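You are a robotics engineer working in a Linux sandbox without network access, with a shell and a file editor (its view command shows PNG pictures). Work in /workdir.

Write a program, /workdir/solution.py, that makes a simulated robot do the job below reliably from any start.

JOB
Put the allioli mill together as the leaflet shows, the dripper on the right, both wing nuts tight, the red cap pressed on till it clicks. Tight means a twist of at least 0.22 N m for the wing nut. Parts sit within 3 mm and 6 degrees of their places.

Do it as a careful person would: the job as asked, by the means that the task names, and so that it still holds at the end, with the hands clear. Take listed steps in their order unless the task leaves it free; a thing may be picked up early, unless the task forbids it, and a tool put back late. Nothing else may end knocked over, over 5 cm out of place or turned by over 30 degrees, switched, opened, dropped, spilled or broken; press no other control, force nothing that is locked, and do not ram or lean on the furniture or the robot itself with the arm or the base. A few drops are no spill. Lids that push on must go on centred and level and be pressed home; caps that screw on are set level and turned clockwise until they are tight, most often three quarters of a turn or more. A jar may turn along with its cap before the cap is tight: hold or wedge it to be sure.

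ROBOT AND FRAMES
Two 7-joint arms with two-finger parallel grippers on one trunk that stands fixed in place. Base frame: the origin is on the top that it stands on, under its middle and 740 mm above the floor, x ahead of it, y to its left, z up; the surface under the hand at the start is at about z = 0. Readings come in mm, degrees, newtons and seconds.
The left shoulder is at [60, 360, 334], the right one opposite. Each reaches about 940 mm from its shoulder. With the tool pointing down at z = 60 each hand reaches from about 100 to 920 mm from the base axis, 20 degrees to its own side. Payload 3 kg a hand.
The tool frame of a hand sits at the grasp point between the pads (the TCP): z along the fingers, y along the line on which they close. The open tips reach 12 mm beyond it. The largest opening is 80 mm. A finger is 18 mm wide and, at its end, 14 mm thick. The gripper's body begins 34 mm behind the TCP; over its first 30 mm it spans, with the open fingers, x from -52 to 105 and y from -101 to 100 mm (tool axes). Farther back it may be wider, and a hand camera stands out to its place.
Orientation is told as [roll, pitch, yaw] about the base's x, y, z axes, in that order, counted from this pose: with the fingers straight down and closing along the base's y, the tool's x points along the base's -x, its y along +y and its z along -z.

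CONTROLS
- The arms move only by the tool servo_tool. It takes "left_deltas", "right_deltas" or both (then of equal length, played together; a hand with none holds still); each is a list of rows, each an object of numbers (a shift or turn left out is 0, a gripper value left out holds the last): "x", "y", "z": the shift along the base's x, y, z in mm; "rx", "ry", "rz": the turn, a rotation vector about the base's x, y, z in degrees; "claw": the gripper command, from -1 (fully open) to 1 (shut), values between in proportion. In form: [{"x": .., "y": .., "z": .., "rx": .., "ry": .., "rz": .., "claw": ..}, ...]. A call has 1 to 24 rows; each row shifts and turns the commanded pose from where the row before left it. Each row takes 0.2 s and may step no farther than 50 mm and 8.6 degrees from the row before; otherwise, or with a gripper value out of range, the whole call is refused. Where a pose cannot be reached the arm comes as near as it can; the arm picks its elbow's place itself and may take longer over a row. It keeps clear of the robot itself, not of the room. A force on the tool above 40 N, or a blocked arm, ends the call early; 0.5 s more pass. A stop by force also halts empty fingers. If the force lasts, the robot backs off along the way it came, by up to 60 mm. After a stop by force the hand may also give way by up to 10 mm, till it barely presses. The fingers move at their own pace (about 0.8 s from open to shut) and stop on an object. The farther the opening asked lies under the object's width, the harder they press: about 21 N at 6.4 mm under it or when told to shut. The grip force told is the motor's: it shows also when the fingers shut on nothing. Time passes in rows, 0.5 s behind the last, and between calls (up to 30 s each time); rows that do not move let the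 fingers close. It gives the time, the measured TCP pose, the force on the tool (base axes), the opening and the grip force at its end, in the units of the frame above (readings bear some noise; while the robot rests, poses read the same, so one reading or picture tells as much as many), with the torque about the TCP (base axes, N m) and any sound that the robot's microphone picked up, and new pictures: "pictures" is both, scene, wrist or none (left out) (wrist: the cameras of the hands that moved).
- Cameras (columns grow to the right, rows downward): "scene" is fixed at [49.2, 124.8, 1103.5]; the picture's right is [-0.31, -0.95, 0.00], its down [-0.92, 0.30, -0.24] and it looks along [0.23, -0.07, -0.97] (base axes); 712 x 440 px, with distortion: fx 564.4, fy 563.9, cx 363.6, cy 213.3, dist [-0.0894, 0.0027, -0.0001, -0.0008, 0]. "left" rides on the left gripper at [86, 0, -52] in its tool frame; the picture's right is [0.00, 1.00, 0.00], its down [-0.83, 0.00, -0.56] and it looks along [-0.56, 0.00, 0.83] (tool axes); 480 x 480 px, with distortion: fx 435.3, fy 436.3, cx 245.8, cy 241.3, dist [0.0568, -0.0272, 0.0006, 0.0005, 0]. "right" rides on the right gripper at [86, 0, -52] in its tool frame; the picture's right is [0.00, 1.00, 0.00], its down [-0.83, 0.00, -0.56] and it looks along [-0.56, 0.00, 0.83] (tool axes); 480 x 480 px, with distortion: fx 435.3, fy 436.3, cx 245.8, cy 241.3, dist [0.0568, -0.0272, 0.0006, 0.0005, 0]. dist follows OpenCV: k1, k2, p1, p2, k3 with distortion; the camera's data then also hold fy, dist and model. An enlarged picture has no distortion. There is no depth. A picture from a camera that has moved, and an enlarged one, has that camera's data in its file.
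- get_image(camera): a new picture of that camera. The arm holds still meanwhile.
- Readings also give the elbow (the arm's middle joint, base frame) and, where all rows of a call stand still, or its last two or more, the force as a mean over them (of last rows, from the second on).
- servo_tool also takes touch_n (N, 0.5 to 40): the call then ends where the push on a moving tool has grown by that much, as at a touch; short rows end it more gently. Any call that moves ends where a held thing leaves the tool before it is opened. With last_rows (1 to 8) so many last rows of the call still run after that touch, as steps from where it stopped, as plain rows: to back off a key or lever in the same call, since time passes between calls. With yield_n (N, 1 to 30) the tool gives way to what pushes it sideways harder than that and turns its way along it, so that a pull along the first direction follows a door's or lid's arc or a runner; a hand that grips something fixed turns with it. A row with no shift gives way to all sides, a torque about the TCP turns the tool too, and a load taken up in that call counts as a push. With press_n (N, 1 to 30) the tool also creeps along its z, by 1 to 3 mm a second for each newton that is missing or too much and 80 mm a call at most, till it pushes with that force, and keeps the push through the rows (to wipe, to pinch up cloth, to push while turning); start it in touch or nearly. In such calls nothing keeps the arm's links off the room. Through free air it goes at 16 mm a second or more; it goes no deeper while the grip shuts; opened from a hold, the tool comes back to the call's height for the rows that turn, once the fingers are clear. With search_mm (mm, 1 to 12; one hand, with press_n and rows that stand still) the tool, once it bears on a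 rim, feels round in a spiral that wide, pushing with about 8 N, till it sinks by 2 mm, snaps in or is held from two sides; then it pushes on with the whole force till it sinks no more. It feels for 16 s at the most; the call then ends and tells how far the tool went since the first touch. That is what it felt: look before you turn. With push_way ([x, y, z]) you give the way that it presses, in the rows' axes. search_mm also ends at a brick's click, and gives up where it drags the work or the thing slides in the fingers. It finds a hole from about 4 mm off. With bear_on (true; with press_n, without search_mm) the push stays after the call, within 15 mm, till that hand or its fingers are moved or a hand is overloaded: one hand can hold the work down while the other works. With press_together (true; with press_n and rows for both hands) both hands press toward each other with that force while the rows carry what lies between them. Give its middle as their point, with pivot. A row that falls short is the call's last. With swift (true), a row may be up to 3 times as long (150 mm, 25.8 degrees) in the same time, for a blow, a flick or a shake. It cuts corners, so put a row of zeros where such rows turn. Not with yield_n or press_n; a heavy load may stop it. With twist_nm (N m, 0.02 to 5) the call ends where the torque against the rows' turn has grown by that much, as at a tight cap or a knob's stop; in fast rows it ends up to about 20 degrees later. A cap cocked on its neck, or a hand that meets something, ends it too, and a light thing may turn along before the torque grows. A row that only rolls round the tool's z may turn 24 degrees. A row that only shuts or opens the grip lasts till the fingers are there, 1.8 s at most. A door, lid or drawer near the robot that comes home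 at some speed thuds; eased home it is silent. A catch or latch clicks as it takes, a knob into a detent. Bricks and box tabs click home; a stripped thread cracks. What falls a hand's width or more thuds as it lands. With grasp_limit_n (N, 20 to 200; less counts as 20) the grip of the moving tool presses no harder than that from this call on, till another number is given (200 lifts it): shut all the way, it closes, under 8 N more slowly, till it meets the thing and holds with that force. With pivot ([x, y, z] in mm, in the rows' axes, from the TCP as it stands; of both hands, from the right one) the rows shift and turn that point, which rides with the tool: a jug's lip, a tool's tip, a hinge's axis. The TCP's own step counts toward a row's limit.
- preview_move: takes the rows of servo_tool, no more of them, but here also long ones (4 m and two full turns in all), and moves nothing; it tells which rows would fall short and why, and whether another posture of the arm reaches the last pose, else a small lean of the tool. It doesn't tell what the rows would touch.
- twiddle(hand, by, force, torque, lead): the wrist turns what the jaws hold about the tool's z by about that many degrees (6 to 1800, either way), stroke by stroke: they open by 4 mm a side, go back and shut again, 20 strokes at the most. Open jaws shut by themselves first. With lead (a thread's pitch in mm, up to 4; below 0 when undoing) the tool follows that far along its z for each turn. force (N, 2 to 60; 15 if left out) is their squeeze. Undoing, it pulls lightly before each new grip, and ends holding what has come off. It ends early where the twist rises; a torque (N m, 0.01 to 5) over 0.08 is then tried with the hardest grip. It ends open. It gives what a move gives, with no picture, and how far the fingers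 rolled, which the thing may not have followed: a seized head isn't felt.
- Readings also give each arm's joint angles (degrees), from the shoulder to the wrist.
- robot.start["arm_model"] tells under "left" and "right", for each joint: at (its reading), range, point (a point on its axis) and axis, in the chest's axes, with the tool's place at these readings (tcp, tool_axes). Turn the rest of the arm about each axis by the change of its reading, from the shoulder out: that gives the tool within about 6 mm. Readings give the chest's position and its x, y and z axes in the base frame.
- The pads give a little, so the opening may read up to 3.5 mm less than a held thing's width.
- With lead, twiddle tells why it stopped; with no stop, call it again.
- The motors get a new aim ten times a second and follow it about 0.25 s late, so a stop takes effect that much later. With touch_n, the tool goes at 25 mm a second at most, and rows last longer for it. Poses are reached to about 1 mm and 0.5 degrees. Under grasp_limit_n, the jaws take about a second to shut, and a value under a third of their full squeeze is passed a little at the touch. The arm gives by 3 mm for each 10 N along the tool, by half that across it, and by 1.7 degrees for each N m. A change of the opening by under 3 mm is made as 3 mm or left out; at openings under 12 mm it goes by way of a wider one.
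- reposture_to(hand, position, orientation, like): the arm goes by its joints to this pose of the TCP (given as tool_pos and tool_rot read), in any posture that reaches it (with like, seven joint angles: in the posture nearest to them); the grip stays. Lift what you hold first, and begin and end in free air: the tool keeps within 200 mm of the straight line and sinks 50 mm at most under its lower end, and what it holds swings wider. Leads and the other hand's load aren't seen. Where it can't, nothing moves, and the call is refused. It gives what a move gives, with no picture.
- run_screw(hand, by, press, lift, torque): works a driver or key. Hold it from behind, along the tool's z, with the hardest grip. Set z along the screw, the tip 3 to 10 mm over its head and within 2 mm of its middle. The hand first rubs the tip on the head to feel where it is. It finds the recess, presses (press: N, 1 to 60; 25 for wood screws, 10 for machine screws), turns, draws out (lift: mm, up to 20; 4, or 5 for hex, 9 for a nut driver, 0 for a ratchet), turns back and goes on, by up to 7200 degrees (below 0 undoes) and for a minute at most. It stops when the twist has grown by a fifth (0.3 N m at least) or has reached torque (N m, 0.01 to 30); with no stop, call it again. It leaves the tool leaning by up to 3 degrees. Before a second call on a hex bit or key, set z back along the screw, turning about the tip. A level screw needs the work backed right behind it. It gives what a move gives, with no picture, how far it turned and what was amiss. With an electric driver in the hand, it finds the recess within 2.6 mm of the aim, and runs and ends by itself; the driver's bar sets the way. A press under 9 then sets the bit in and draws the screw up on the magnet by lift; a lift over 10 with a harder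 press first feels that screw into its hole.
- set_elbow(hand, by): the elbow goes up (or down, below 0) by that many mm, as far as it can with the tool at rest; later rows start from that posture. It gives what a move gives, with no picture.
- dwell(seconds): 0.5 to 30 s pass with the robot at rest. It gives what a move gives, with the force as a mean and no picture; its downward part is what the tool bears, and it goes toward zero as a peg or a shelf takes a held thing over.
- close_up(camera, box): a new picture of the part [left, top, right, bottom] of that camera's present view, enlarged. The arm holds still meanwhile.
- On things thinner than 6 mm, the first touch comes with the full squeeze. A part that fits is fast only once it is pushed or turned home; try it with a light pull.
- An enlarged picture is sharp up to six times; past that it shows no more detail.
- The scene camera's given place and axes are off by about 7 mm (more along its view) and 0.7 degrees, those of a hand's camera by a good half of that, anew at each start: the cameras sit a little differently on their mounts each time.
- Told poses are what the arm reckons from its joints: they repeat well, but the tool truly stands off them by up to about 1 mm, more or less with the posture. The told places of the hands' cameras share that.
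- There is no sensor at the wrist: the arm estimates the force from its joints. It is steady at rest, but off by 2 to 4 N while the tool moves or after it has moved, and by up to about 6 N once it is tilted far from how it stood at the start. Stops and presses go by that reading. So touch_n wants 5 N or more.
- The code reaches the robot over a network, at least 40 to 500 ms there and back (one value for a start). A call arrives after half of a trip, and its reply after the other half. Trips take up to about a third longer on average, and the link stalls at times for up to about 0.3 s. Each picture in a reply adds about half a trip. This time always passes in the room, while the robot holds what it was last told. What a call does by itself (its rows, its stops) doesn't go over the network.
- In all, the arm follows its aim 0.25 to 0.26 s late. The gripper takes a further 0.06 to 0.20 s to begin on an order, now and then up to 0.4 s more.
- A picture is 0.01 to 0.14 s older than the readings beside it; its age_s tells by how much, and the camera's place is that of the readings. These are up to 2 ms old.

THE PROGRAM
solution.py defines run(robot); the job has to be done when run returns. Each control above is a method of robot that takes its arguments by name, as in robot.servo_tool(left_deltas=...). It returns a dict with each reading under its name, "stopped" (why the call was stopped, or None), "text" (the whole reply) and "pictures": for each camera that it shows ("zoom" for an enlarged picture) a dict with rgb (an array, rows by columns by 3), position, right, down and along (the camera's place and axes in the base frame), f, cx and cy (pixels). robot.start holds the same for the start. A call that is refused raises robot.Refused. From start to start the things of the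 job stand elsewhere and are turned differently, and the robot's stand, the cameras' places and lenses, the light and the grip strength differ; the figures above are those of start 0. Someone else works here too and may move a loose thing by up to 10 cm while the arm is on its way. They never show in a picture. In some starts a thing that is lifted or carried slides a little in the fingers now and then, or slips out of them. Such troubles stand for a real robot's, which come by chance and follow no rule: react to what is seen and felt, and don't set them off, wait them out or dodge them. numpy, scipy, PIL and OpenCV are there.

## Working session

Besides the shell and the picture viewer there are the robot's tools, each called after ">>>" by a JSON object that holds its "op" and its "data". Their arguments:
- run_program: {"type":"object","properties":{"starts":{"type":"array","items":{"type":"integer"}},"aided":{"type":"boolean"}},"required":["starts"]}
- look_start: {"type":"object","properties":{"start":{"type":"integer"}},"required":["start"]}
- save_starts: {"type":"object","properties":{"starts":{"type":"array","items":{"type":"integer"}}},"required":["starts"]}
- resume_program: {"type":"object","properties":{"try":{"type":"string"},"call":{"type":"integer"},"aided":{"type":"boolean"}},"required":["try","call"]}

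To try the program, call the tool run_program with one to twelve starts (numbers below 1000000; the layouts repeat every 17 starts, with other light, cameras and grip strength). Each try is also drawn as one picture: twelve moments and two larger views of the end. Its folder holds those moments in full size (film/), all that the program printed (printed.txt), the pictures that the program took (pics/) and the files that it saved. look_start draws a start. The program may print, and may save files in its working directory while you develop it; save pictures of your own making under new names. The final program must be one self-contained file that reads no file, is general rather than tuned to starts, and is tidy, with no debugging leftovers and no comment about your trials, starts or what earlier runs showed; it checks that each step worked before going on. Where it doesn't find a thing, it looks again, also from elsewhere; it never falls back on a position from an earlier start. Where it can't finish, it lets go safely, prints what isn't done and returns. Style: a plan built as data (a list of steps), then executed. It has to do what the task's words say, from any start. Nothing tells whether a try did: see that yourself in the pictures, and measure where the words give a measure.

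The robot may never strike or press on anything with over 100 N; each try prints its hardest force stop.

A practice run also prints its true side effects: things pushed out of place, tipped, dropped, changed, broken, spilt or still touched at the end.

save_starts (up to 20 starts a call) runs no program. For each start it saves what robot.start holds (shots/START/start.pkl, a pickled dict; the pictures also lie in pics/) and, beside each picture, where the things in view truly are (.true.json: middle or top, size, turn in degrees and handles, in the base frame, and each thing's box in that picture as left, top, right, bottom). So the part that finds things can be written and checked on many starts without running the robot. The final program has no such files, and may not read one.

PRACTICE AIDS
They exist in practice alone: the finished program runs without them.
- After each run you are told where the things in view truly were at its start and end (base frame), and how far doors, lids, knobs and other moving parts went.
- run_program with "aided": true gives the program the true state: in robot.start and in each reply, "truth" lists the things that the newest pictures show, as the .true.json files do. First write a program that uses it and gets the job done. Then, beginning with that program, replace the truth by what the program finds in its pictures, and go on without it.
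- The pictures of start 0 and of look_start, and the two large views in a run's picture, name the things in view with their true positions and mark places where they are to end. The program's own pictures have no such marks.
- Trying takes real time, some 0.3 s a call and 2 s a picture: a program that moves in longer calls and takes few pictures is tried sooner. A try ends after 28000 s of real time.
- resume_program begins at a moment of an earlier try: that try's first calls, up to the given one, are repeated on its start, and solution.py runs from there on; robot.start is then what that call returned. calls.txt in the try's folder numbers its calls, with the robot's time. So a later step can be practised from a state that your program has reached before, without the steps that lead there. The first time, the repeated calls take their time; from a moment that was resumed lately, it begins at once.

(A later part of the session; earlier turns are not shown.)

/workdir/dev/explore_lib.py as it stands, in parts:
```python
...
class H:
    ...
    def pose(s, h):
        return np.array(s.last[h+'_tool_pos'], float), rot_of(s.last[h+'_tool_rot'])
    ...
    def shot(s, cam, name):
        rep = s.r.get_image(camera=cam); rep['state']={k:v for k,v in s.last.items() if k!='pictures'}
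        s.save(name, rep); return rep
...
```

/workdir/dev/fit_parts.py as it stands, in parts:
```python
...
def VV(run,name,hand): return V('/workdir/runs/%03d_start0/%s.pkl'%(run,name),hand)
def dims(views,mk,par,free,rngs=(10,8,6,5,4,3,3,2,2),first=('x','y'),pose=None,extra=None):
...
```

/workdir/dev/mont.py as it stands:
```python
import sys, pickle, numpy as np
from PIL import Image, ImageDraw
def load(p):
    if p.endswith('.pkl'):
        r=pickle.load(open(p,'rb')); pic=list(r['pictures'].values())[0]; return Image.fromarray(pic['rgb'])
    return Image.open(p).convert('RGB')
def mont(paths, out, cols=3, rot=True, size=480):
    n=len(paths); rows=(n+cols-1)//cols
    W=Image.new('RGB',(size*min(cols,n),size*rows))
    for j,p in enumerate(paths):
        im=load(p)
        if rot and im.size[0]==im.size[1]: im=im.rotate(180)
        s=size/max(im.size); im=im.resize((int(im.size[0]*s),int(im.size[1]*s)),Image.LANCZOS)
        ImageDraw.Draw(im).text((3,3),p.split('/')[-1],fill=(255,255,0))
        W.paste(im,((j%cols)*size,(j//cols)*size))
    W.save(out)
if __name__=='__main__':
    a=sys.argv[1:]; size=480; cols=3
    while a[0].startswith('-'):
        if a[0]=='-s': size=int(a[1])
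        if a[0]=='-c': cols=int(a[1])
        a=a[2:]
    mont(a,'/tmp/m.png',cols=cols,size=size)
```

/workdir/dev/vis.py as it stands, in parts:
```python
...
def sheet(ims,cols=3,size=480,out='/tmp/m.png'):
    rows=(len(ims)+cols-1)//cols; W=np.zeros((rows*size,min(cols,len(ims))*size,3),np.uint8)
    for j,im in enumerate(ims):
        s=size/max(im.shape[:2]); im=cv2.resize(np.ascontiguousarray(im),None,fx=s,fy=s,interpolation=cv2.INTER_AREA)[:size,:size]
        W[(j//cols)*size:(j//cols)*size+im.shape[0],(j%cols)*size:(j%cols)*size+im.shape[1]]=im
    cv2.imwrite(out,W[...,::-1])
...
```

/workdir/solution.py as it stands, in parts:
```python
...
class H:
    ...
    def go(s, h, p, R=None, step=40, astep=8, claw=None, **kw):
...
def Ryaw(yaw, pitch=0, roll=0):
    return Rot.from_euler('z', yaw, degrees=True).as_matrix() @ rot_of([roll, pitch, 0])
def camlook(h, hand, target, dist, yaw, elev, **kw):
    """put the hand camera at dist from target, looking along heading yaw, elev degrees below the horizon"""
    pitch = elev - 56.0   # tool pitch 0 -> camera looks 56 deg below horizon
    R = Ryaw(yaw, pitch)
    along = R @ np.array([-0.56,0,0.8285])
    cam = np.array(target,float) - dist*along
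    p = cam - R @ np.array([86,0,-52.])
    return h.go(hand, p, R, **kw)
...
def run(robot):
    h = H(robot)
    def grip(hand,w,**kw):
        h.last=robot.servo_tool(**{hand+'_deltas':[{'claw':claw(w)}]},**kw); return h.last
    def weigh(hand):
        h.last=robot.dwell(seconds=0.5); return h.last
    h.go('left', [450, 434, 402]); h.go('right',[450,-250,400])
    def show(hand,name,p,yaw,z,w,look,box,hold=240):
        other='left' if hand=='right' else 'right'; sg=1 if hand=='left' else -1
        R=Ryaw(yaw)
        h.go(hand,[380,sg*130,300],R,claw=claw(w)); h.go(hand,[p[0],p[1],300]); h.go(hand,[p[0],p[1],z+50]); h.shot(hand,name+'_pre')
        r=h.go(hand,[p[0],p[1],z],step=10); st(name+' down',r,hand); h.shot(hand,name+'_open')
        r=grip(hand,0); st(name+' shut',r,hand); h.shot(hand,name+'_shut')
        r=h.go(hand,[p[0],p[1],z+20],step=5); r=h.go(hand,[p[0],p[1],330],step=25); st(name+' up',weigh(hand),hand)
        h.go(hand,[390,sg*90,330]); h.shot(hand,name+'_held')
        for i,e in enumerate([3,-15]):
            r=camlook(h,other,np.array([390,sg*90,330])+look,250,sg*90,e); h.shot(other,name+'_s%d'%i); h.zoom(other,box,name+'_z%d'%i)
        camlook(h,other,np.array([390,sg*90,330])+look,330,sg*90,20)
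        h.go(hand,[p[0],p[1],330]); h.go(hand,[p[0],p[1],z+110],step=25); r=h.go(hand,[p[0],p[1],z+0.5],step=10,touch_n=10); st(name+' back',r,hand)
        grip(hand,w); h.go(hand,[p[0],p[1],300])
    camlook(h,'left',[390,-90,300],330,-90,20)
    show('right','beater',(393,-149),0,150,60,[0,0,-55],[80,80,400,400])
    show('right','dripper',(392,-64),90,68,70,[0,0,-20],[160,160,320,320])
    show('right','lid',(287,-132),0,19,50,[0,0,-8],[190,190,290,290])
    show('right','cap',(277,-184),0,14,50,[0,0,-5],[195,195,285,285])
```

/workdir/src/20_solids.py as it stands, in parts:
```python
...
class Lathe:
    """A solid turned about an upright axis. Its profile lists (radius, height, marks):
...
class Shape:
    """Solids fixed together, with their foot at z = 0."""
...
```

View /tmp/m.png

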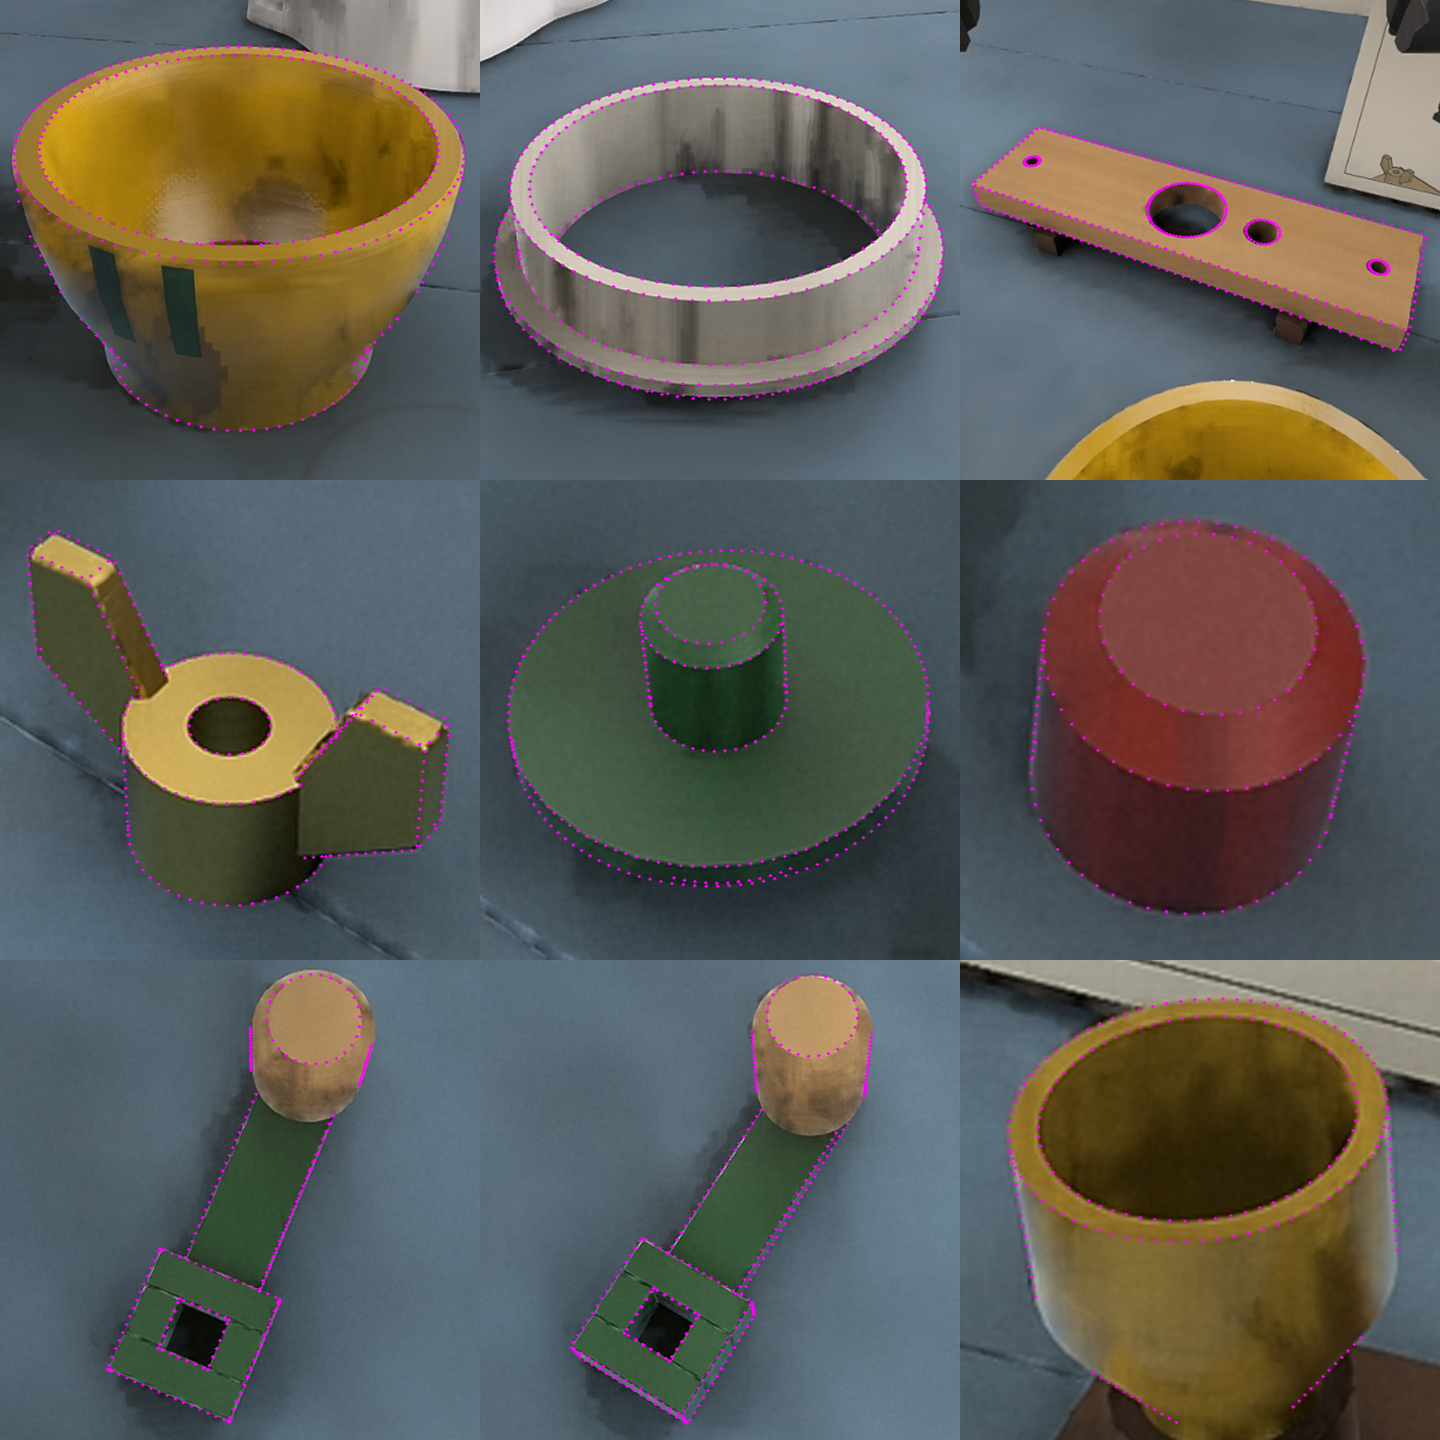

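```bash
cd /workdir && python3 - <<'EOF'
s=open('solution.py').read()
s=s[:s.index("    camlook(h,'left',[390,-90,300]")]
s=s.replace("h.go(hand,[390,sg*90,330]); h.shot","h.go(hand,[390,sg*90,330],Ryaw(yaw2)); h.shot").replace("hold=240","yaw2=0").replace("h.go(hand,[p[0],p[1],330]); h.go","h.go(hand,[p[0],p[1],330],R); h.go")
s+='''    camlook(h,'left',[390,-90,300],330,-90,20)
    show('right','dripper',(392,-63.5),-90,72,70,[0,0,-25],[160,160,320,320],yaw2=-20)
    show('right','nut',(262,-72.5),3,14,60,[0,0,-5],[190,190,290,290])
    show('right','nutb',(201,-9),35+0,14,60,[0,0,-5],[190,190,290,290],yaw2=60)
    h.go('left',[450,300,400],Ryaw(0)); h.go('right',[450,-250,400],Ryaw(0))
    camlook(h,'right',[390,90,300],330,90,20)
    show('left','mortar',(292+48.5,303.5),-90,58,36,[-48,0,-25],[100,100,380,380],yaw2=-90)
    show('left','bridge',(431,369),-94,28,76,[0,0,-10],[0,0,480,480],yaw2=-20)
    show('left','ring',(232.5+43.5*0.85,465+43.5*0.527),-58.2,24,30,[-43,0,-10],[100,100,380,380],yaw2=-90)
'''
open('solution.py','w').write(s)
EOF
cat > /tmp/t.py <<'EOF'
exec(open('/workdir/dev/fit_parts.py').read())
I=[]
par=dict(x=393.5,y=-148.5,z=15,yaw=-89,s=4,pw=16,pb=8,p1=8,p2=28,pt=8,p3=39,t=4,rs=4,z0=70,rp=17,ch=1.5,rf=21.5,z1=88,rw=9,z2=141,z3=152,rn=3)
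p,im=dims([VV(3,'bz0','right'),VV(3,'bz1','right'),VV(7,'beater_pre','right'),VV(7,'beater_open','right'),VV(7,'cap_held','right')],beater,par,['rf','z1','rw','z2','z3','s','rn','yaw'],rngs=(6,5,4,3,3,2,2)); I+=im[:2]
p.update(x=390,y=-90,z=15+180)
p,im=dims([VV(7,'beater_z0','left'),VV(7,'beater_z1','left'),VV(7,'beater_held','right')],beater,p,['z','pw','pb','p1','p2','pt','p3','t','rs','z0','rp','ch'],rngs=(6,5,4,3,3,2,2)); I+=im
p,im=dims([VV(7,'lid_z0','left'),VV(7,'lid_z1','left')],lid,dict(x=390,y=-90,z=311,yaw=0,r0=14.5,r1=16,z1=2,z2=7,z3=10,rk=6.5,z4=21.5,rt=5),['z','r0','r1','z1'],rngs=(12,8,6,5,4,3,3,2,2)); I+=im[:1]
sheet(I)
EOF
python3 /tmp/t.py; cp /tmp/m.png /tmp/m1.png
```

```text
bz0 0.30/0.90 bz1 0.21/0.59 beater_pre 0.24/0.70 beater_open 0.28/0.59 cap_held 0.79/0.51
x=394.27(0.01), y=-148.19(0.01), rf=21.48(0.01), z1=87.93(0.03), rw=8.99(0.01), z2=141.80(0.07), z3=151.92(0.04), s=4.06(0.01), rn=2.83(0.03), yaw=-88.92(0.22)
beater_z0 0.33/0.69 beater_z1 0.31/0.77 beater_held 0.38/0.72
x=390.40(0.01), y=-89.43(0.01), z=195.34(0.02), pw=14.75(0.06), pb=6.31(0.30), p1=9.04(0.12), p2=27.94(0.14), pt=7.46(0.14), p3=39.12(0.12), t=3.92(0.02), rs=4.01(0.03), z0=71.00(0.03), rp=17.53(0.05), ch=2.19(0.08)
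lid_z0 0.24/0.53 lid_z1 0.25/0.70
x=390.33(0.01), y=-89.68(0.04), z=310.58(0.01), r0=14.74(0.02), r1=16.16(0.02), z1=2.05(0.10)
```

>>> {"op": "run_program", "data": {"starts": [0], "aided": true}}

```text
start 0: the program ran to its end; ended at 224 s after 157 calls; force stops 0; side effects: none; picture: runs/008_start0/film.png
truly, at the start (base frame, mm): small yellow mortar middle [292.0, 303.0, 31.0], turned -114.0 degrees; splash ring middle [233.0, 465.0, 13.0], turned -101.0 degrees; mill bridge middle [431.0, 369.0, 21.0], turned -94.0 degrees; amber oil dripper middle [392.0, -64.0, 47.0], turned -89.0 degrees; dripper lid middle [287.0, -132.0, 12.0], turned -102.0 degrees; beater middle [393.0, -149.0, 97.0], turned -89.0 degrees; green crank middle [190.0, -218.0, 20.0], turned -143.0 degrees; wing nut middle [262.0, -73.0, 11.0], turned -87.0 degrees; wing nut middle [201.0, -9.0, 11.0], turned -55.0 degrees; red hub cap middle [277.0, -184.0, 9.0], turned -87.0 degrees; allioli mill leaflet middle [588.0, 101.0, 133.0], turned -92.0 degrees; bridge rest middle [431.0, 369.0, 7.0], turned -94.0 degrees; beater holder middle [393.0, -109.0, 49.0], turned -89.0 degrees
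truly, at the end (base frame, mm): small yellow mortar middle [208.0, 280.0, 31.0], turned -113.0 degrees; splash ring middle [233.0, 465.0, 13.0], turned -101.0 degrees; mill bridge middle [432.0, 369.0, 21.0], turned -94.0 degrees; amber oil dripper middle [392.0, -64.0, 47.0], turned -89.0 degrees; dripper lid middle [287.0, -132.0, 12.0], turned -102.0 degrees; beater middle [393.0, -149.0, 97.0], turned -89.0 degrees; green crank middle [190.0, -218.0, 20.0], turned -143.0 degrees; wing nut middle [262.0, -72.0, 11.0], turned -87.0 degrees; wing nut middle [201.0, -9.0, 11.0], turned -55.0 degrees; red hub cap middle [277.0, -184.0, 9.0], turned -87.0 degrees; bridge rest middle [431.0, 369.0, 7.0], turned -94.0 degrees; beater holder middle [393.0, -109.0, 49.0], turned -89.0 degrees
72.7] [-0.1, -0.2, -89.9] [-0.3, 1.4, -1.2] [-0.11, -0.02, -0.11] 36.3 0.0 None
mortar shut 128.5 [341.1, 302.5, 72.7] [-0.1, -0.1, -89.9] [-0.4, 1.4, -1.3] [-0.1, -0.02, -0.11] 0.0 15.3 None
mortar up 133.5 [340.6, 304.3, 330.0] [0.0, -0.1, -89.9] [-0.7, 0.3, -1.7] [0.03, 0.07, -0.05] 0.0 15.3 None
SHORT [340.4 304.5  73.5] [340.5, 303.5, 58.5] ["left hand out of reach, approached as far as the arm can: row 10 (row 10: the arm would meet the robot's body; short by 5.0 mm and 0.0 degrees)"]
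mortar back 148.3 [340.4, 304.5, 73.5] [-0.1, 0.0, -90.0] [0.0, -0.7, 0.0] [-0.02, 0.05, -0.02] 0.0 15.4 None
bridge down 159.5 [431.2, 367.8, 27.6] [0.2, 0.0, -94.2] [0.6, 0.7, -0.6] [-0.05, 0.03, -0.07] 76.0 0.0 None
bridge shut 161.4 [431.1, 368.0, 27.9] [0.3, 0.0, -94.2] [0.5, 0.7, -0.5] [-0.06, 0.01, -0.08] 51.9 21.5 None
bridge up 167.0 [430.9, 368.6, 330.2] [0.2, 0.1, -94.2] [0.8, 0.5, -3.4] [-0.03, 0.14, -0.07] 51.9 20.3 None
bridge back 184.3 [430.9, 367.8, 28.1] [0.2, 0.0, -94.1] [0.1, 0.5, -1.9] [0.02, -0.04, 0.06] 51.9 21.1 None
SHORT [270.3 488.2 195.5] [269.475, 487.9245, 74] ['left hand out of reach, approached as far as the arm can: row 3 (row 3: joint 2, 4 at its end (1 is at the shoulder); short by 9.0 mm and 0.0 degrees)']
SHORT [270.6 488.2 191.6] [269.475, 487.9245, 24] ['left hand out of reach, approached as far as the arm can: row 1 (row 1: joint 2, 4 at its end (1 is at the shoulder); short by 6.0 mm and 0.0 degrees)']
ring down 198.3 [270.6, 488.2, 191.6] [0.0, 0.0, -58.4] [0.3, 0.2, 0.3] [0.13, -0.06, -0.24] 30.0 0.1 None
ring shut 199.7 [270.7, 489.1, 191.8] [0.0, 0.0, -58.4] [0.5, -0.8, -0.5] [0.16, 0.04, -0.2] 0.0 16.4 None
SHORT [274.4 490.3 168.9] [269.475, 487.9245, 44] ['left hand out of reach, approached as far as the arm can: row 4 (row 4: joint 2, 4 at its end (1 is at the shoulder); short by 6.0 mm and 0.0 degrees)']
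ring up 205.5 [269.3, 488.2, 329.3] [-0.8, 0.1, -58.3] [0.2, 0.0, -1.6] [0.22, 0.07, -0.12] 0.0 16.2 None
SHORT [271.4 490.6 189.6] [269.475, 487.9245, 134] ['left hand out of reach, approached as far as the arm can: row 6 (row 6: joint 2, 4 at its end (1 is at the shoulder); short by 7.0 mm and 0.0 degrees)']
SHORT [272.8 491.2 179.9] [269.475, 487.9245, 24.5] ['left hand out of reach, approached as far as the arm can: row 2 (row 2: joint 2, 4 at its end (1 is at the shoulder); short by 10.0 mm and 0.0 degrees)']
ring back 221.0 [272.8, 491.2, 179.9] [-0.4, 0.2, -58.1] [0.2, 0.1, -0.8] [-0.05, 0.17, 0.08] 0.0 17.1 None
```

```bash
cd /workdir/runs/008_start0; cut -c1-170 printed.txt | grep -v back; python3 ../../dev/mont.py dripper_z0.pkl dripper_held.pkl nut_z0.pkl nut_held.pkl mortar_z0.pkl mortar_held.pkl bridge_held.pkl ring_z0.pkl ring_held.pkl
```

```text
dripper down 13.1 [391.9, -63.7, 73.0] [0.2, 0.0, -90.0] [-0.8, -0.9, 0.3] [-0.04, -0.23, 0.13] 69.8 0.1 None
dripper shut 15.0 [391.8, -63.7, 73.0] [0.2, 0.0, -90.0] [-0.8, -0.8, 0.3] [-0.03, -0.22, 0.12] 39.8 21.1 None
dripper up 20.4 [391.5, -64.5, 330.5] [0.2, 0.0, -90.0] [-0.6, 0.5, -0.6] [0.06, -0.02, 0.0] 39.8 21.2 None
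nut down 48.5 [262.2, -72.3, 14.4] [0.2, -0.2, 2.7] [0.6, 0.0, 0.9] [0.19, 0.05, 0.23] 60.1 0.1 None
nut shut 50.3 [262.2, -72.2, 13.9] [0.2, -0.2, 2.7] [1.2, 1.2, 0.9] [0.02, 0.07, 0.19] 37.4 20.8 None
nut up 56.1 [261.9, -72.8, 330.2] [-0.3, 0.0, 3.1] [-1.4, -0.5, 0.0] [0.11, -0.04, 0.02] 37.4 21.2 None
nutb down 82.7 [201.5, -8.7, 14.2] [0.0, 0.0, 34.8] [-0.2, 1.7, 0.8] [-0.18, 0.0, 0.23] 59.7 0.2 None
nutb shut 84.6 [201.4, -8.8, 14.5] [0.0, 0.1, 34.8] [-0.2, 1.6, 0.7] [-0.19, 0.01, 0.22] 37.4 21.1 None
nutb up 90.3 [200.9, -9.0, 330.9] [0.0, 0.1, 34.8] [-0.3, 0.9, -0.4] [-0.03, -0.02, -0.07] 37.4 21.1 None
SHORT [341.1 302.4  72.7] [340.5, 303.5, 58] ["left hand out of reach, approached as far as the arm can: row 4 (row 4: the arm would meet the robot's body; short by 4.0 m
mortar down 127.1 [341.1, 302.4, 72.7] [-0.1, -0.2, -89.9] [-0.3, 1.4, -1.2] [-0.11, -0.02, -0.11] 36.3 0.0 None
mortar shut 128.5 [341.1, 302.5, 72.7] [-0.1, -0.1, -89.9] [-0.4, 1.4, -1.3] [-0.1, -0.02, -0.11] 0.0 15.3 None
mortar up 133.5 [340.6, 304.3, 330.0] [0.0, -0.1, -89.9] [-0.7, 0.3, -1.7] [0.03, 0.07, -0.05] 0.0 15.3 None
SHORT [340.4 304.5  73.5] [340.5, 303.5, 58.5] ["left hand out of reach, approached as far as the arm can: row 10 (row 10: the arm would meet the robot's body; short by 5
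bridge down 159.5 [431.2, 367.8, 27.6] [0.2, 0.0, -94.2] [0.6, 0.7, -0.6] [-0.05, 0.03, -0.07] 76.0 0.0 None
bridge shut 161.4 [431.1, 368.0, 27.9] [0.3, 0.0, -94.2] [0.5, 0.7, -0.5] [-0.06, 0.01, -0.08] 51.9 21.5 None
bridge up 167.0 [430.9, 368.6, 330.2] [0.2, 0.1, -94.2] [0.8, 0.5, -3.4] [-0.03, 0.14, -0.07] 51.9 20.3 None
SHORT [270.3 488.2 195.5] [269.475, 487.9245, 74] ['left hand out of reach, approached as far as the arm can: row 3 (row 3: joint 2, 4 at its end (1 is at the shoulder); 
SHORT [270.6 488.2 191.6] [269.475, 487.9245, 24] ['left hand out of reach, approached as far as the arm can: row 1 (row 1: joint 2, 4 at its end (1 is at the shoulder); 
ring down 198.3 [270.6, 488.2, 191.6] [0.0, 0.0, -58.4] [0.3, 0.2, 0.3] [0.13, -0.06, -0.24] 30.0 0.1 None
ring shut 199.7 [270.7, 489.1, 191.8] [0.0, 0.0, -58.4] [0.5, -0.8, -0.5] [0.16, 0.04, -0.2] 0.0 16.4 None
SHORT [274.4 490.3 168.9] [269.475, 487.9245, 44] ['left hand out of reach, approached as far as the arm can: row 4 (row 4: joint 2, 4 at its end (1 is at the shoulder); 
ring up 205.5 [269.3, 488.2, 329.3] [-0.8, 0.1, -58.3] [0.2, 0.0, -1.6] [0.22, 0.07, -0.12] 0.0 16.2 None
SHORT [271.4 490.6 189.6] [269.475, 487.9245, 134] ['left hand out of reach, approached as far as the arm can: row 6 (row 6: joint 2, 4 at its end (1 is at the shoulder);
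SHORT [272.8 491.2 179.9] [269.475, 487.9245, 24.5] ['left hand out of reach, approached as far as the arm can: row 2 (row 2: joint 2, 4 at its end (1 is at the shoulder)
```

View /tmp/m.png

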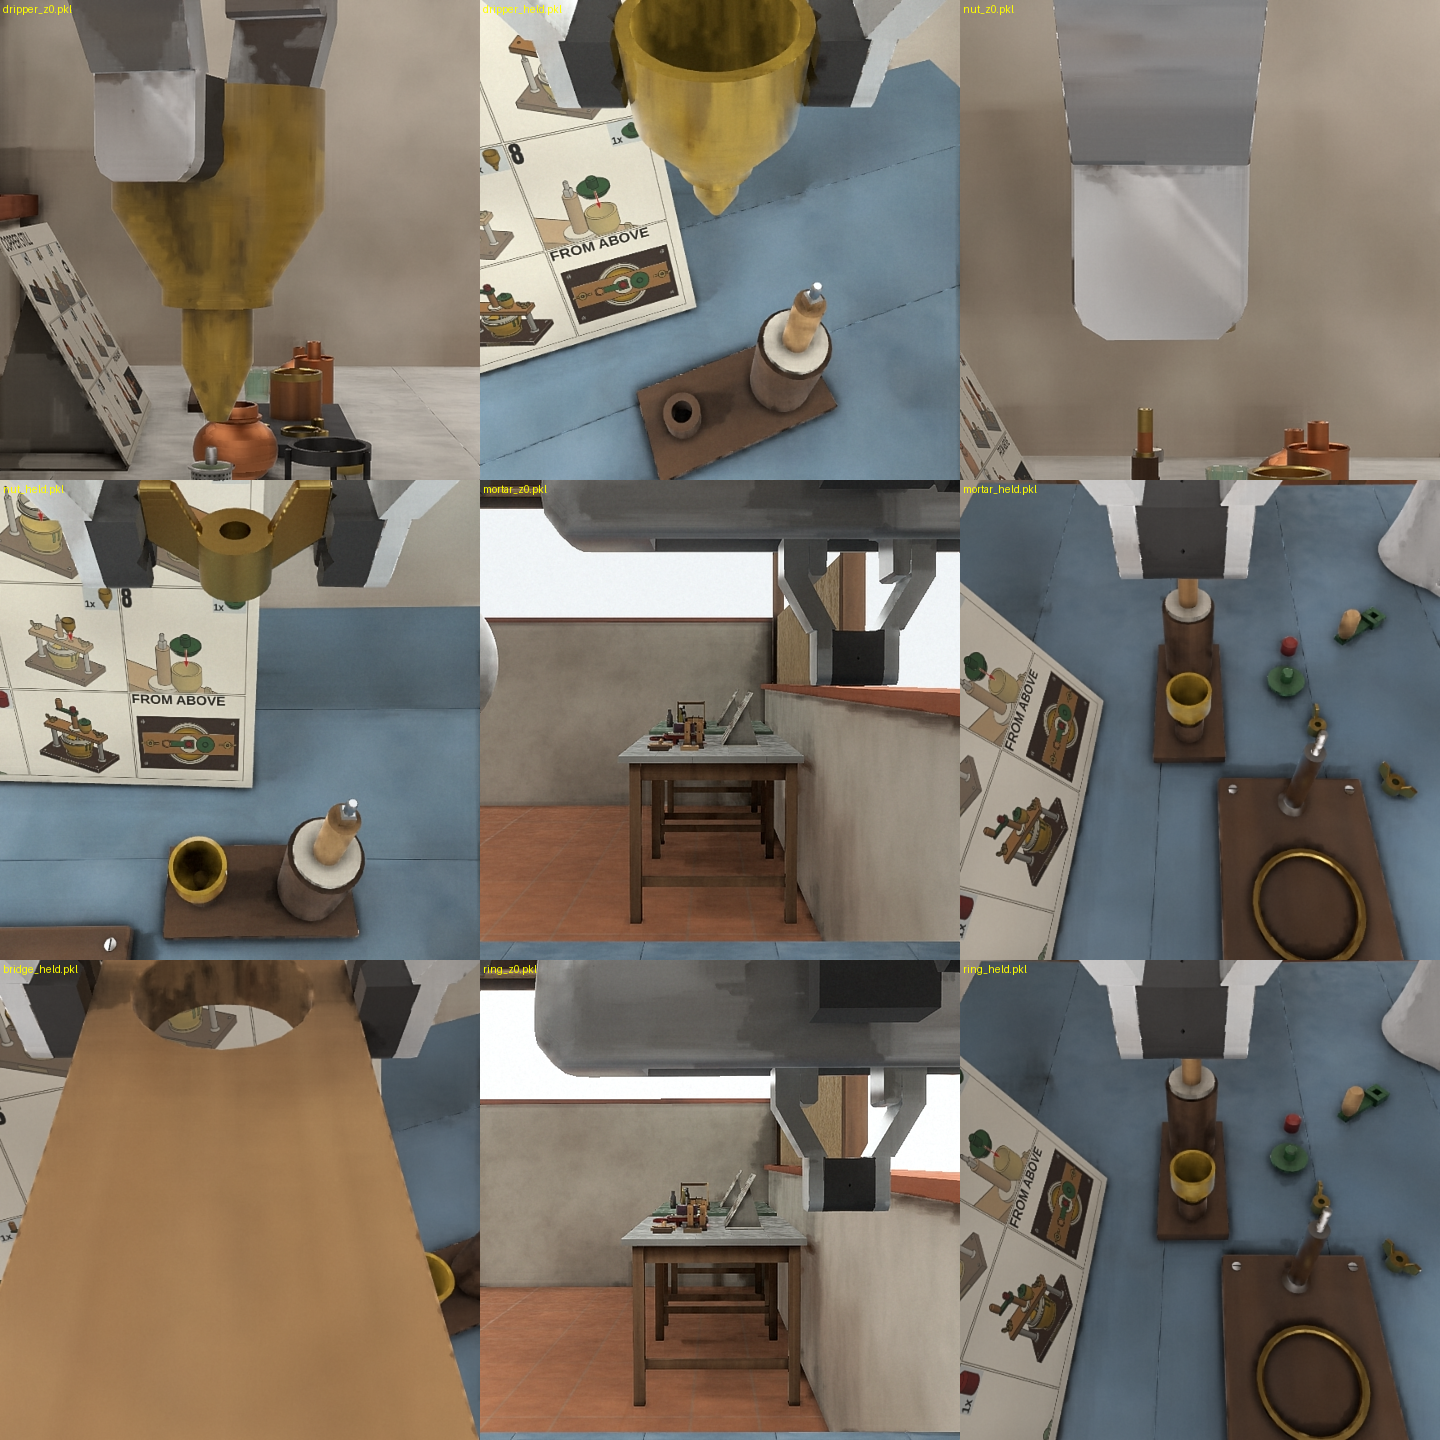

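```bash
cd /workdir && cat > /tmp/t.py <<'EOF'
exec(open('/workdir/dev/fit_parts.py').read())
def dr(p): return Shape(Lathe([(0,0,''),(p['ra'],0,'cs'),(p['rb'],p['za'],'s'),(p['rb'],p['zb'],''),(p['rc'],p['zb'],'cs'),(p['rc'],p['zc'],'s'),(20,p['z1'],'s'),(20,62,'c'),(17,62,'c'),(17,40,''),(5,28,''),(0,28,'')],pitch=1.))
p,im=dims([VV(8,'dripper_z0','left'),VV(8,'dripper_z1','left'),VV(8,'dripper_held','right')],dr,dict(x=390,y=-90,z=330-57,yaw=0,ra=2.5,rb=6.7,za=10,zb=21,rc=10.3,zc=24,z1=40),['z','ra','rb','za','zb','rc','zc','z1'])
EOF
python3 /tmp/t.py
cat dev/explore_lib.py > solution.py; cat >> solution.py <<'EOF'
def run(robot):
    h = H(robot)
    def both(pl,Rl,pr,Rr):
        for hand,p,R in (('left',pl,Rl),('right',pr,Rr)): h.go(hand,p,R,step=50,astep=8.5)
    for hand in ('left','right'):
        p=h.pose(hand)[0].copy(); p[2]=410; h.go(hand,p)
    h.go('right',[380,-290,410],Ryaw(0,34)); h.shot('right','s_r0')
    h.go('left',[380,310,410],Ryaw(0,34)); h.shot('left','s_l0')
    h.go('left',[360,30,410],Ryaw(0,34)); h.shot('left','s_l1')
    h.go('left',[330,250,300],Ryaw(-70,10)); h.shot('left','s_l2')
    h.go('left',[380,310,410],Ryaw(0,34))
    h.go('right',[330,-230,300],Ryaw(30,34)); h.shot('right','s_r1')
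    h.go('right',[330,-330,280],Ryaw(80,0)); h.shot('right','s_r2')
EOF
```

```text
dripper_z0 0.33/0.68 dripper_z1 0.20/0.78 dripper_held 0.36/0.85
x=391.20(0.01), y=-89.49(0.01), z=273.28(0.01), ra=1.86(0.03), rb=6.70(0.02), za=11.23(0.10), zb=22.09(0.02), rc=10.38(0.02), zc=25.10(0.07), z1=40.31(0.06)
```

>>> {"op": "run_program", "data": {"starts": [17,18,19,20,21,22,23,24,25], "aided": true}}

```text
start 17: the program ran to its end; ended at 17 s after 15 calls; force stops 0; side effects: none; picture: runs/009_start17/film.png
truly, at the start (base frame, mm): small yellow mortar middle [292.0, 303.0, 31.0], turned -114.0 degrees; splash ring middle [233.0, 464.0, 13.0], turned -101.0 degrees; mill bridge middle [431.0, 369.0, 21.0], turned -94.0 degrees; amber oil dripper middle [392.0, -64.0, 47.0], turned -89.0 degrees; dripper lid middle [287.0, -132.0, 12.0], turned -102.0 degrees; beater middle [393.0, -149.0, 97.0], turned -89.0 degrees; green crank middle [190.0, -218.0, 20.0], turned -143.0 degrees; wing nut middle [262.0, -73.0, 11.0], turned -87.0 degrees; wing nut middle [201.0, -9.0, 11.0], turned -55.0 degrees; red hub cap middle [277.0, -184.0, 9.0], turned -87.0 degrees; bridge rest middle [431.0, 369.0, 7.0], turned -94.0 degrees; beater holder middle [393.0, -109.0, 49.0], turned -89.0 degrees; allioli mill leaflet middle [588.0, 101.0, 133.0], turned -92.0 degrees
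truly, at the end (base frame, mm): small yellow mortar middle [292.0, 303.0, 31.0], turned -114.0 degrees; splash ring middle [233.0, 464.0, 13.0], turned -101.0 degrees; mill bridge middle [431.0, 369.0, 21.0], turned -94.0 degrees; amber oil dripper middle [392.0, -64.0, 47.0], turned -89.0 degrees; dripper lid middle [287.0, -132.0, 12.0], turned -102.0 degrees; beater middle [393.0, -149.0, 97.0], turned -89.0 degrees; green crank middle [190.0, -218.0, 20.0], turned -143.0 degrees; wing nut middle [262.0, -73.0, 11.0], turned -87.0 degrees; wing nut middle [201.0, -9.0, 11.0], turned -55.0 degrees; red hub cap middle [277.0, -184.0, 9.0], turned -87.0 degrees; beater holder middle [393.0, -109.0, 49.0], turned -89.0 degrees; bridge rest middle [431.0, 369.0, 7.0], turned -94.0 degrees; allioli mill leaflet middle [588.0, 101.0, 133.0], turned -92.0 degrees

start 18: the program ran to its end; ended at 20 s after 15 calls; force stops 0; side effects: none; picture: runs/009_start18/film.png
truly, at the start (base frame, mm): small yellow mortar middle [189.0, 196.0, 31.0], turned -85.0 degrees; splash ring middle [424.0, 368.0, 13.0], turned -77.0 degrees; mill bridge middle [375.0, 192.0, 21.0], turned -56.0 degrees; amber oil dripper middle [452.0, -174.0, 47.0], turned -118.0 degrees; dripper lid middle [320.0, -280.0, 12.0], turned -88.0 degrees; beater middle [413.0, -249.0, 97.0], turned -118.0 degrees; green crank middle [335.0, -400.0, 20.0], turned -98.0 degrees; wing nut middle [237.0, -196.0, 11.0], turned -94.0 degrees; wing nut middle [185.0, -104.0, 11.0], turned -44.0 degrees; red hub cap middle [225.0, -324.0, 9.0], turned -76.0 degrees; allioli mill leaflet middle [625.0, 46.0, 133.0], turned -90.0 degrees; beater holder middle [431.0, -214.0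, 49.0], turned -118.0 degrees; bridge rest middle [375.0, 192.0, 7.0], turned -56.0 degrees
truly, at the end (base frame, mm): small yellow mortar middle [189.0, 196.0, 31.0], turned -85.0 degrees; splash ring middle [424.0, 368.0, 13.0], turned -77.0 degrees; mill bridge middle [375.0, 192.0, 21.0], turned -56.0 degrees; amber oil dripper middle [452.0, -174.0, 47.0], turned -118.0 degrees; dripper lid middle [320.0, -280.0, 12.0], turned -88.0 degrees; beater middle [413.0, -249.0, 97.0], turned -118.0 degrees; green crank middle [335.0, -400.0, 20.0], turned -98.0 degrees; wing nut middle [237.0, -196.0, 11.0], turned -94.0 degrees; wing nut middle [185.0, -104.0, 11.0], turned -44.0 degrees; red hub cap middle [225.0, -324.0, 9.0], turned -76.0 degrees; beater holder middle [431.0, -214.0, 49.0], turned -118.0 degrees; bridge rest middle [375.0, 192.0, 7.0], turned -56.0 degrees

start 19: the program ran to its end; ended at 19 s after 15 calls; force stops 0; side effects: none; picture: runs/009_start19/film.png
truly, at the start (base frame, mm): small yellow mortar middle [203.0, 206.0, 31.0], turned -86.0 degrees; splash ring middle [277.0, 366.0, 13.0], turned -86.0 degrees; mill bridge middle [423.0, 317.0, 21.0], turned -93.0 degrees; amber oil dripper middle [417.0, -235.0, 47.0], turned -87.0 degrees; dripper lid middle [306.0, -265.0, 12.0], turned -96.0 degrees; beater middle [422.0, -320.0, 97.0], turned -87.0 degrees; green crank middle [242.0, -388.0, 20.0], turned -106.0 degrees; wing nut middle [252.0, -227.0, 11.0], turned -80.0 degrees; wing nut middle [202.0, -157.0, 11.0], turned -77.0 degrees; red hub cap middle [188.0, -327.0, 9.0], turned -84.0 degrees; allioli mill leaflet middle [590.0, 20.0, 133.0], turned -88.0 degrees; beater holder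 middle [419.0, -280.0, 49.0], turned -87.0 degrees; bridge rest middle [423.0, 317.0, 7.0], turned -93.0 degrees
truly, at the end (base frame, mm): small yellow mortar middle [203.0, 206.0, 31.0], turned -86.0 degrees; splash ring middle [277.0, 366.0, 13.0], turned -86.0 degrees; mill bridge middle [423.0, 317.0, 21.0], turned -93.0 degrees; amber oil dripper middle [417.0, -235.0, 47.0], turned -87.0 degrees; dripper lid middle [306.0, -265.0, 12.0], turned -96.0 degrees; beater middle [422.0, -320.0, 97.0], turned -87.0 degrees; green crank middle [242.0, -388.0, 20.0], turned -106.0 degrees; wing nut middle [252.0, -227.0, 11.0], turned -80.0 degrees; wing nut middle [202.0, -157.0, 11.0], turned -77.0 degrees; red hub cap middle [188.0, -327.0, 9.0], turned -84.0 degrees; beater holder middle [419.0, -280.0, 49.0], turned -87.0 degrees; bridge rest middle [423.0, 317.0, 7.0], turned -93.0 degrees

start 20: the program ran to its end; ended at 19 s after 15 calls; force stops 0; side effects: none; picture: runs/009_start20/film.png
truly, at the start (base frame, mm): small yellow mortar middle [227.0, 226.0, 31.0], turned -80.0 degrees; splash ring middle [223.0, 378.0, 13.0], turned -79.0 degrees; mill bridge middle [438.0, 266.0, 21.0], turned -87.0 degrees; amber oil dripper middle [474.0, -254.0, 47.0], turned -101.0 degrees; dripper lid middle [308.0, -289.0, 12.0], turned -97.0 degrees; beater middle [459.0, -338.0, 97.0], turned -101.0 degrees; green crank middle [359.0, -401.0, 20.0], turned -93.0 degrees; wing nut middle [210.0, -148.0, 11.0], turned -139.0 degrees; wing nut middle [451.0, -100.0, 11.0], turned -48.0 degrees; red hub cap middle [292.0, -187.0, 9.0], turned -71.0 degrees; allioli mill leaflet middle [602.0, 84.0, 133.0], turned -89.0 degrees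; beater holder middle [466.0, -298.0, 49.0], turned -101.0 degrees; bridge rest middle [438.0, 266.0, 7.0], turned -87.0 degrees
truly, at the end (base frame, mm): small yellow mortar middle [227.0, 226.0, 31.0], turned -80.0 degrees; splash ring middle [223.0, 378.0, 13.0], turned -79.0 degrees; mill bridge middle [438.0, 266.0, 21.0], turned -87.0 degrees; amber oil dripper middle [474.0, -254.0, 47.0], turned -101.0 degrees; dripper lid middle [308.0, -289.0, 12.0], turned -97.0 degrees; beater middle [459.0, -338.0, 97.0], turned -101.0 degrees; green crank middle [359.0, -401.0, 20.0], turned -93.0 degrees; wing nut middle [210.0, -148.0, 11.0], turned -139.0 degrees; wing nut middle [451.0, -100.0, 11.0], turned -48.0 degrees; red hub cap middle [292.0, -187.0, 9.0], turned -71.0 degrees; beater holder middle [466.0, -298.0, 49.0], turned -101.0 degrees; bridge rest middle [438.0, 266.0, 7.0], turned -87.0 degrees

start 21: the program ran to its end; ended at 23 s after 15 calls; force stops 0; side effects: none; picture: runs/009_start21/film.png
truly, at the start (base frame, mm): small yellow mortar middle [269.0, 182.0, 31.0], turned -86.0 degrees; splash ring middle [331.0, 390.0, 13.0], turned -57.0 degrees; mill bridge middle [468.0, 299.0, 21.0], turned -87.0 degrees; amber oil dripper middle [430.0, -215.0, 47.0], turned -88.0 degrees; dripper lid middle [326.0, -267.0, 12.0], turned -105.0 degrees; beater middle [433.0, -300.0, 97.0], turned -88.0 degrees; green crank middle [328.0, -372.0, 20.0], turned -143.0 degrees; wing nut middle [146.0, -89.0, 11.0], turned -108.0 degrees; wing nut middle [242.0, -211.0, 11.0], turned -37.0 degrees; red hub cap middle [176.0, -325.0, 9.0], turned -98.0 degrees; allioli mill leaflet middle [610.0, -56.0, 133.0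], turned -92.0 degrees; beater holder middle [431.0, -260.0, 49.0], turned -88.0 degrees; bridge rest middle [468.0, 299.0, 7.0], turned -87.0 degrees
truly, at the end (base frame, mm): small yellow mortar middle [269.0, 182.0, 31.0], turned -86.0 degrees; splash ring middle [331.0, 390.0, 13.0], turned -57.0 degrees; mill bridge middle [468.0, 299.0, 21.0], turned -87.0 degrees; amber oil dripper middle [430.0, -215.0, 47.0], turned -88.0 degrees; dripper lid middle [326.0, -267.0, 12.0], turned -105.0 degrees; beater middle [433.0, -300.0, 97.0], turned -88.0 degrees; green crank middle [328.0, -372.0, 20.0], turned -143.0 degrees; wing nut middle [146.0, -89.0, 11.0], turned -108.0 degrees; wing nut middle [242.0, -211.0, 11.0], turned -37.0 degrees; red hub cap middle [176.0, -325.0, 9.0], turned -98.0 degrees; beater holder middle [431.0, -260.0, 49.0], turned -88.0 degrees; bridge rest middle [468.0, 299.0, 7.0], turned -87.0 degrees; allioli mill leaflet middle [610.0, -56.0, 133.0], turned -92.0 degrees

start 22: the program ran to its end; ended at 19 s after 15 calls; force stops 0; side effects: none; picture: runs/009_start22/film.png
truly, at the start (base frame, mm): small yellow mortar middle [222.0, 189.0, 31.0], turned -60.0 degrees; splash ring middle [251.0, 387.0, 13.0], turned -127.0 degrees; mill bridge middle [457.0, 295.0, 21.0], turned -98.0 degrees; amber oil dripper middle [454.0, -99.0, 47.0], turned -85.0 degrees; dripper lid middle [301.0, -288.0, 12.0], turned -81.0 degrees; beater middle [462.0, -183.0, 97.0], turned -85.0 degrees; green crank middle [371.0, -369.0, 20.0], turned -107.0 degrees; wing nut middle [191.0, -103.0, 11.0], turned -137.0 degrees; wing nut middle [363.0, -208.0, 11.0], turned -50.0 degrees; red hub cap middle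 [292.0, -233.0, 9.0], turned -64.0 degrees; allioli mill leaflet middle [619.0, 2.0, 133.0], turned -91.0 degrees; bridge rest middle [457.0, 295.0, 7.0], turned -98.0 degrees; beater holder middle [458.0, -143.0, 49.0], turned -85.0 degrees
truly, at the end (base frame, mm): small yellow mortar middle [222.0, 189.0, 31.0], turned -60.0 degrees; splash ring middle [251.0, 387.0, 13.0], turned -127.0 degrees; mill bridge middle [457.0, 295.0, 21.0], turned -98.0 degrees; amber oil dripper middle [454.0, -99.0, 47.0], turned -85.0 degrees; dripper lid middle [301.0, -288.0, 12.0], turned -81.0 degrees; beater middle [462.0, -183.0, 97.0], turned -85.0 degrees; green crank middle [371.0, -369.0, 20.0], turned -107.0 degrees; wing nut middle [191.0, -103.0, 11.0], turned -137.0 degrees; wing nut middle [363.0, -208.0, 11.0], turned -50.0 degrees; red hub cap middle [292.0, -233.0, 9.0], turned -64.0 degrees; beater holder middle [458.0, -143.0, 49.0], turned -85.0 degrees; bridge rest middle [457.0, 295.0, 7.0], turned -98.0 degrees

start 23: the program ran to its end; ended at 18 s after 15 calls; force stops 0; side effects: none; picture: runs/009_start23/film.png
truly, at the start (base frame, mm): small yellow mortar middle [298.0, 211.0, 31.0], turned -81.0 degrees; splash ring middle [326.0, 369.0, 13.0], turned -85.0 degrees; mill bridge middle [464.0, 301.0, 21.0], turned -81.0 degrees; amber oil dripper middle [421.0, -166.0, 47.0], turned -98.0 degrees; dripper lid middle [328.0, -272.0, 12.0], turned -105.0 degrees; beater middle [409.0, -250.0, 97.0], turned -98.0 degrees; green crank middle [323.0, -365.0, 20.0], turned -96.0 degrees; wing nut middle [188.0, -139.0, 11.0], turned -131.0 degrees; wing nut middle [298.0, -178.0, 11.0], turned -91.0 degrees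; red hub cap middle [139.0, -268.0, 9.0], turned -93.0 degrees; allioli mill leaflet middle [593.0, -42.0, 133.0], turned -86.0 degrees; beater holder middle [415.0, -210.0, 49.0], turned -98.0 degrees; bridge rest middle [464.0, 301.0, 7.0], turned -81.0 degrees
truly, at the end (base frame, mm): small yellow mortar middle [298.0, 211.0, 31.0], turned -81.0 degrees; splash ring middle [326.0, 369.0, 13.0], turned -85.0 degrees; mill bridge middle [464.0, 301.0, 21.0], turned -81.0 degrees; amber oil dripper middle [421.0, -166.0, 47.0], turned -98.0 degrees; dripper lid middle [328.0, -272.0, 12.0], turned -105.0 degrees; beater middle [409.0, -250.0, 97.0], turned -98.0 degrees; green crank middle [323.0, -365.0, 20.0], turned -96.0 degrees; wing nut middle [188.0, -139.0, 11.0], turned -131.0 degrees; wing nut middle [298.0, -178.0, 11.0], turned -91.0 degrees; red hub cap middle [139.0, -268.0, 9.0], turned -93.0 degrees; beater holder middle [415.0, -210.0, 49.0], turned -98.0 degrees; bridge rest middle [464.0, 301.0, 7.0], turned -81.0 degrees; allioli mill leaflet middle [593.0, -42.0, 133.0], turned -86.0 degrees

start 24: the program ran to its end; ended at 17 s after 15 calls; force stops 0; side effects: none; picture: runs/009_start24/film.png
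truly, at the start (base frame, mm): small yellow mortar middle [241.0, 198.0, 31.0], turned -106.0 degrees; splash ring middle [312.0, 388.0, 13.0], turned -112.0 degrees; mill bridge middle [434.0, 250.0, 21.0], turned -89.0 degrees; amber oil dripper middle [453.0, -183.0, 47.0], turned -101.0 degrees; dripper lid middle [328.0, -157.0, 12.0], turned -73.0 degrees; beater middle [438.0, -266.0, 97.0], turned -101.0 degrees; green crank middle [391.0, -395.0, 20.0], turned -93.0 degrees; wing nut middle [145.0, -67.0, 11.0], turned -100.0 degrees; wing nut middle [357.0, -220.0, 11.0], turned -81.0 degrees; red hub cap middle [362.0, -271.0, 9.0], turned -127.0 degrees; allioli mill leaflet middle [613.0, -35.0, 133.0], turned -90.0 degrees; beater holder middle [445.0, -227.0, 49.0], turned -101.0 degrees; bridge rest middle [434.0, 250.0, 7.0], turned -89.0 degrees
truly, at the end (base frame, mm): small yellow mortar middle [241.0, 198.0, 31.0], turned -106.0 degrees; splash ring middle [312.0, 388.0, 13.0], turned -112.0 degrees; mill bridge middle [434.0, 250.0, 21.0], turned -89.0 degrees; amber oil dripper middle [453.0, -183.0, 47.0], turned -101.0 degrees; dripper lid middle [328.0, -157.0, 12.0], turned -73.0 degrees; beater middle [438.0, -266.0, 97.0], turned -101.0 degrees; green crank middle [391.0, -395.0, 20.0], turned -93.0 degrees; wing nut middle [145.0, -67.0, 11.0], turned -100.0 degrees; wing nut middle [357.0, -220.0, 11.0], turned -81.0 degrees; red hub cap middle [362.0, -271.0, 9.0], turned -127.0 degrees; beater holder middle [445.0, -227.0, 49.0], turned -101.0 degrees; bridge rest middle [434.0, 250.0, 7.0], turned -89.0 degrees; allioli mill leaflet middle [613.0, -35.0, 133.0], turned -90.0 degrees

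start 25: the program ran to its end; ended at 25 s after 15 calls; force stops 0; side effects: none; picture: runs/009_start25/film.png
truly, at the start (base frame, mm): small yellow mortar middle [320.0, 205.0, 31.0], turned -103.0 degrees; splash ring middle [245.0, 347.0, 13.0], turned -91.0 degrees; mill bridge middle [435.0, 234.0, 21.0], turned -91.0 degrees; amber oil dripper middle [417.0, -241.0, 47.0], turned -95.0 degrees; dripper lid middle [330.0, -176.0, 12.0], turned -108.0 degrees; beater middle [410.0, -325.0, 97.0], turned -95.0 degrees; green crank middle [280.0, -377.0, 20.0], turned -99.0 degrees; wing nut middle [255.0, -190.0, 11.0], turned -77.0 degrees; wing nut middle [421.0, -157.0, 11.0], turned -54.0 degrees; red hub cap middle [284.0, -267.0, 9.0], turned -109.0 degrees; allioli mill leaflet middle [612.0, 41.0, 133.0], turned -94.0 degrees; beater holder middle [413.0, -285.0, 49.0], turned -95.0 degrees; bridge rest middle [435.0, 234.0, 7.0], turned -91.0 degrees
truly, at the end (base frame, mm): small yellow mortar middle [320.0, 205.0, 31.0], turned -103.0 degrees; splash ring middle [245.0, 347.0, 13.0], turned -91.0 degrees; mill bridge middle [435.0, 234.0, 21.0], turned -91.0 degrees; amber oil dripper middle [417.0, -241.0, 47.0], turned -95.0 degrees; dripper lid middle [330.0, -176.0, 12.0], turned -108.0 degrees; beater middle [410.0, -325.0, 97.0], turned -95.0 degrees; green crank middle [280.0, -377.0, 20.0], turned -99.0 degrees; wing nut middle [255.0, -190.0, 11.0], turned -77.0 degrees; wing nut middle [421.0, -157.0, 11.0], turned -54.0 degrees; red hub cap middle [284.0, -267.0, 9.0], turned -109.0 degrees; beater holder middle [413.0, -285.0, 49.0], turned -95.0 degrees; bridge rest middle [435.0, 234.0, 7.0],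 turned -91.0 degrees
```

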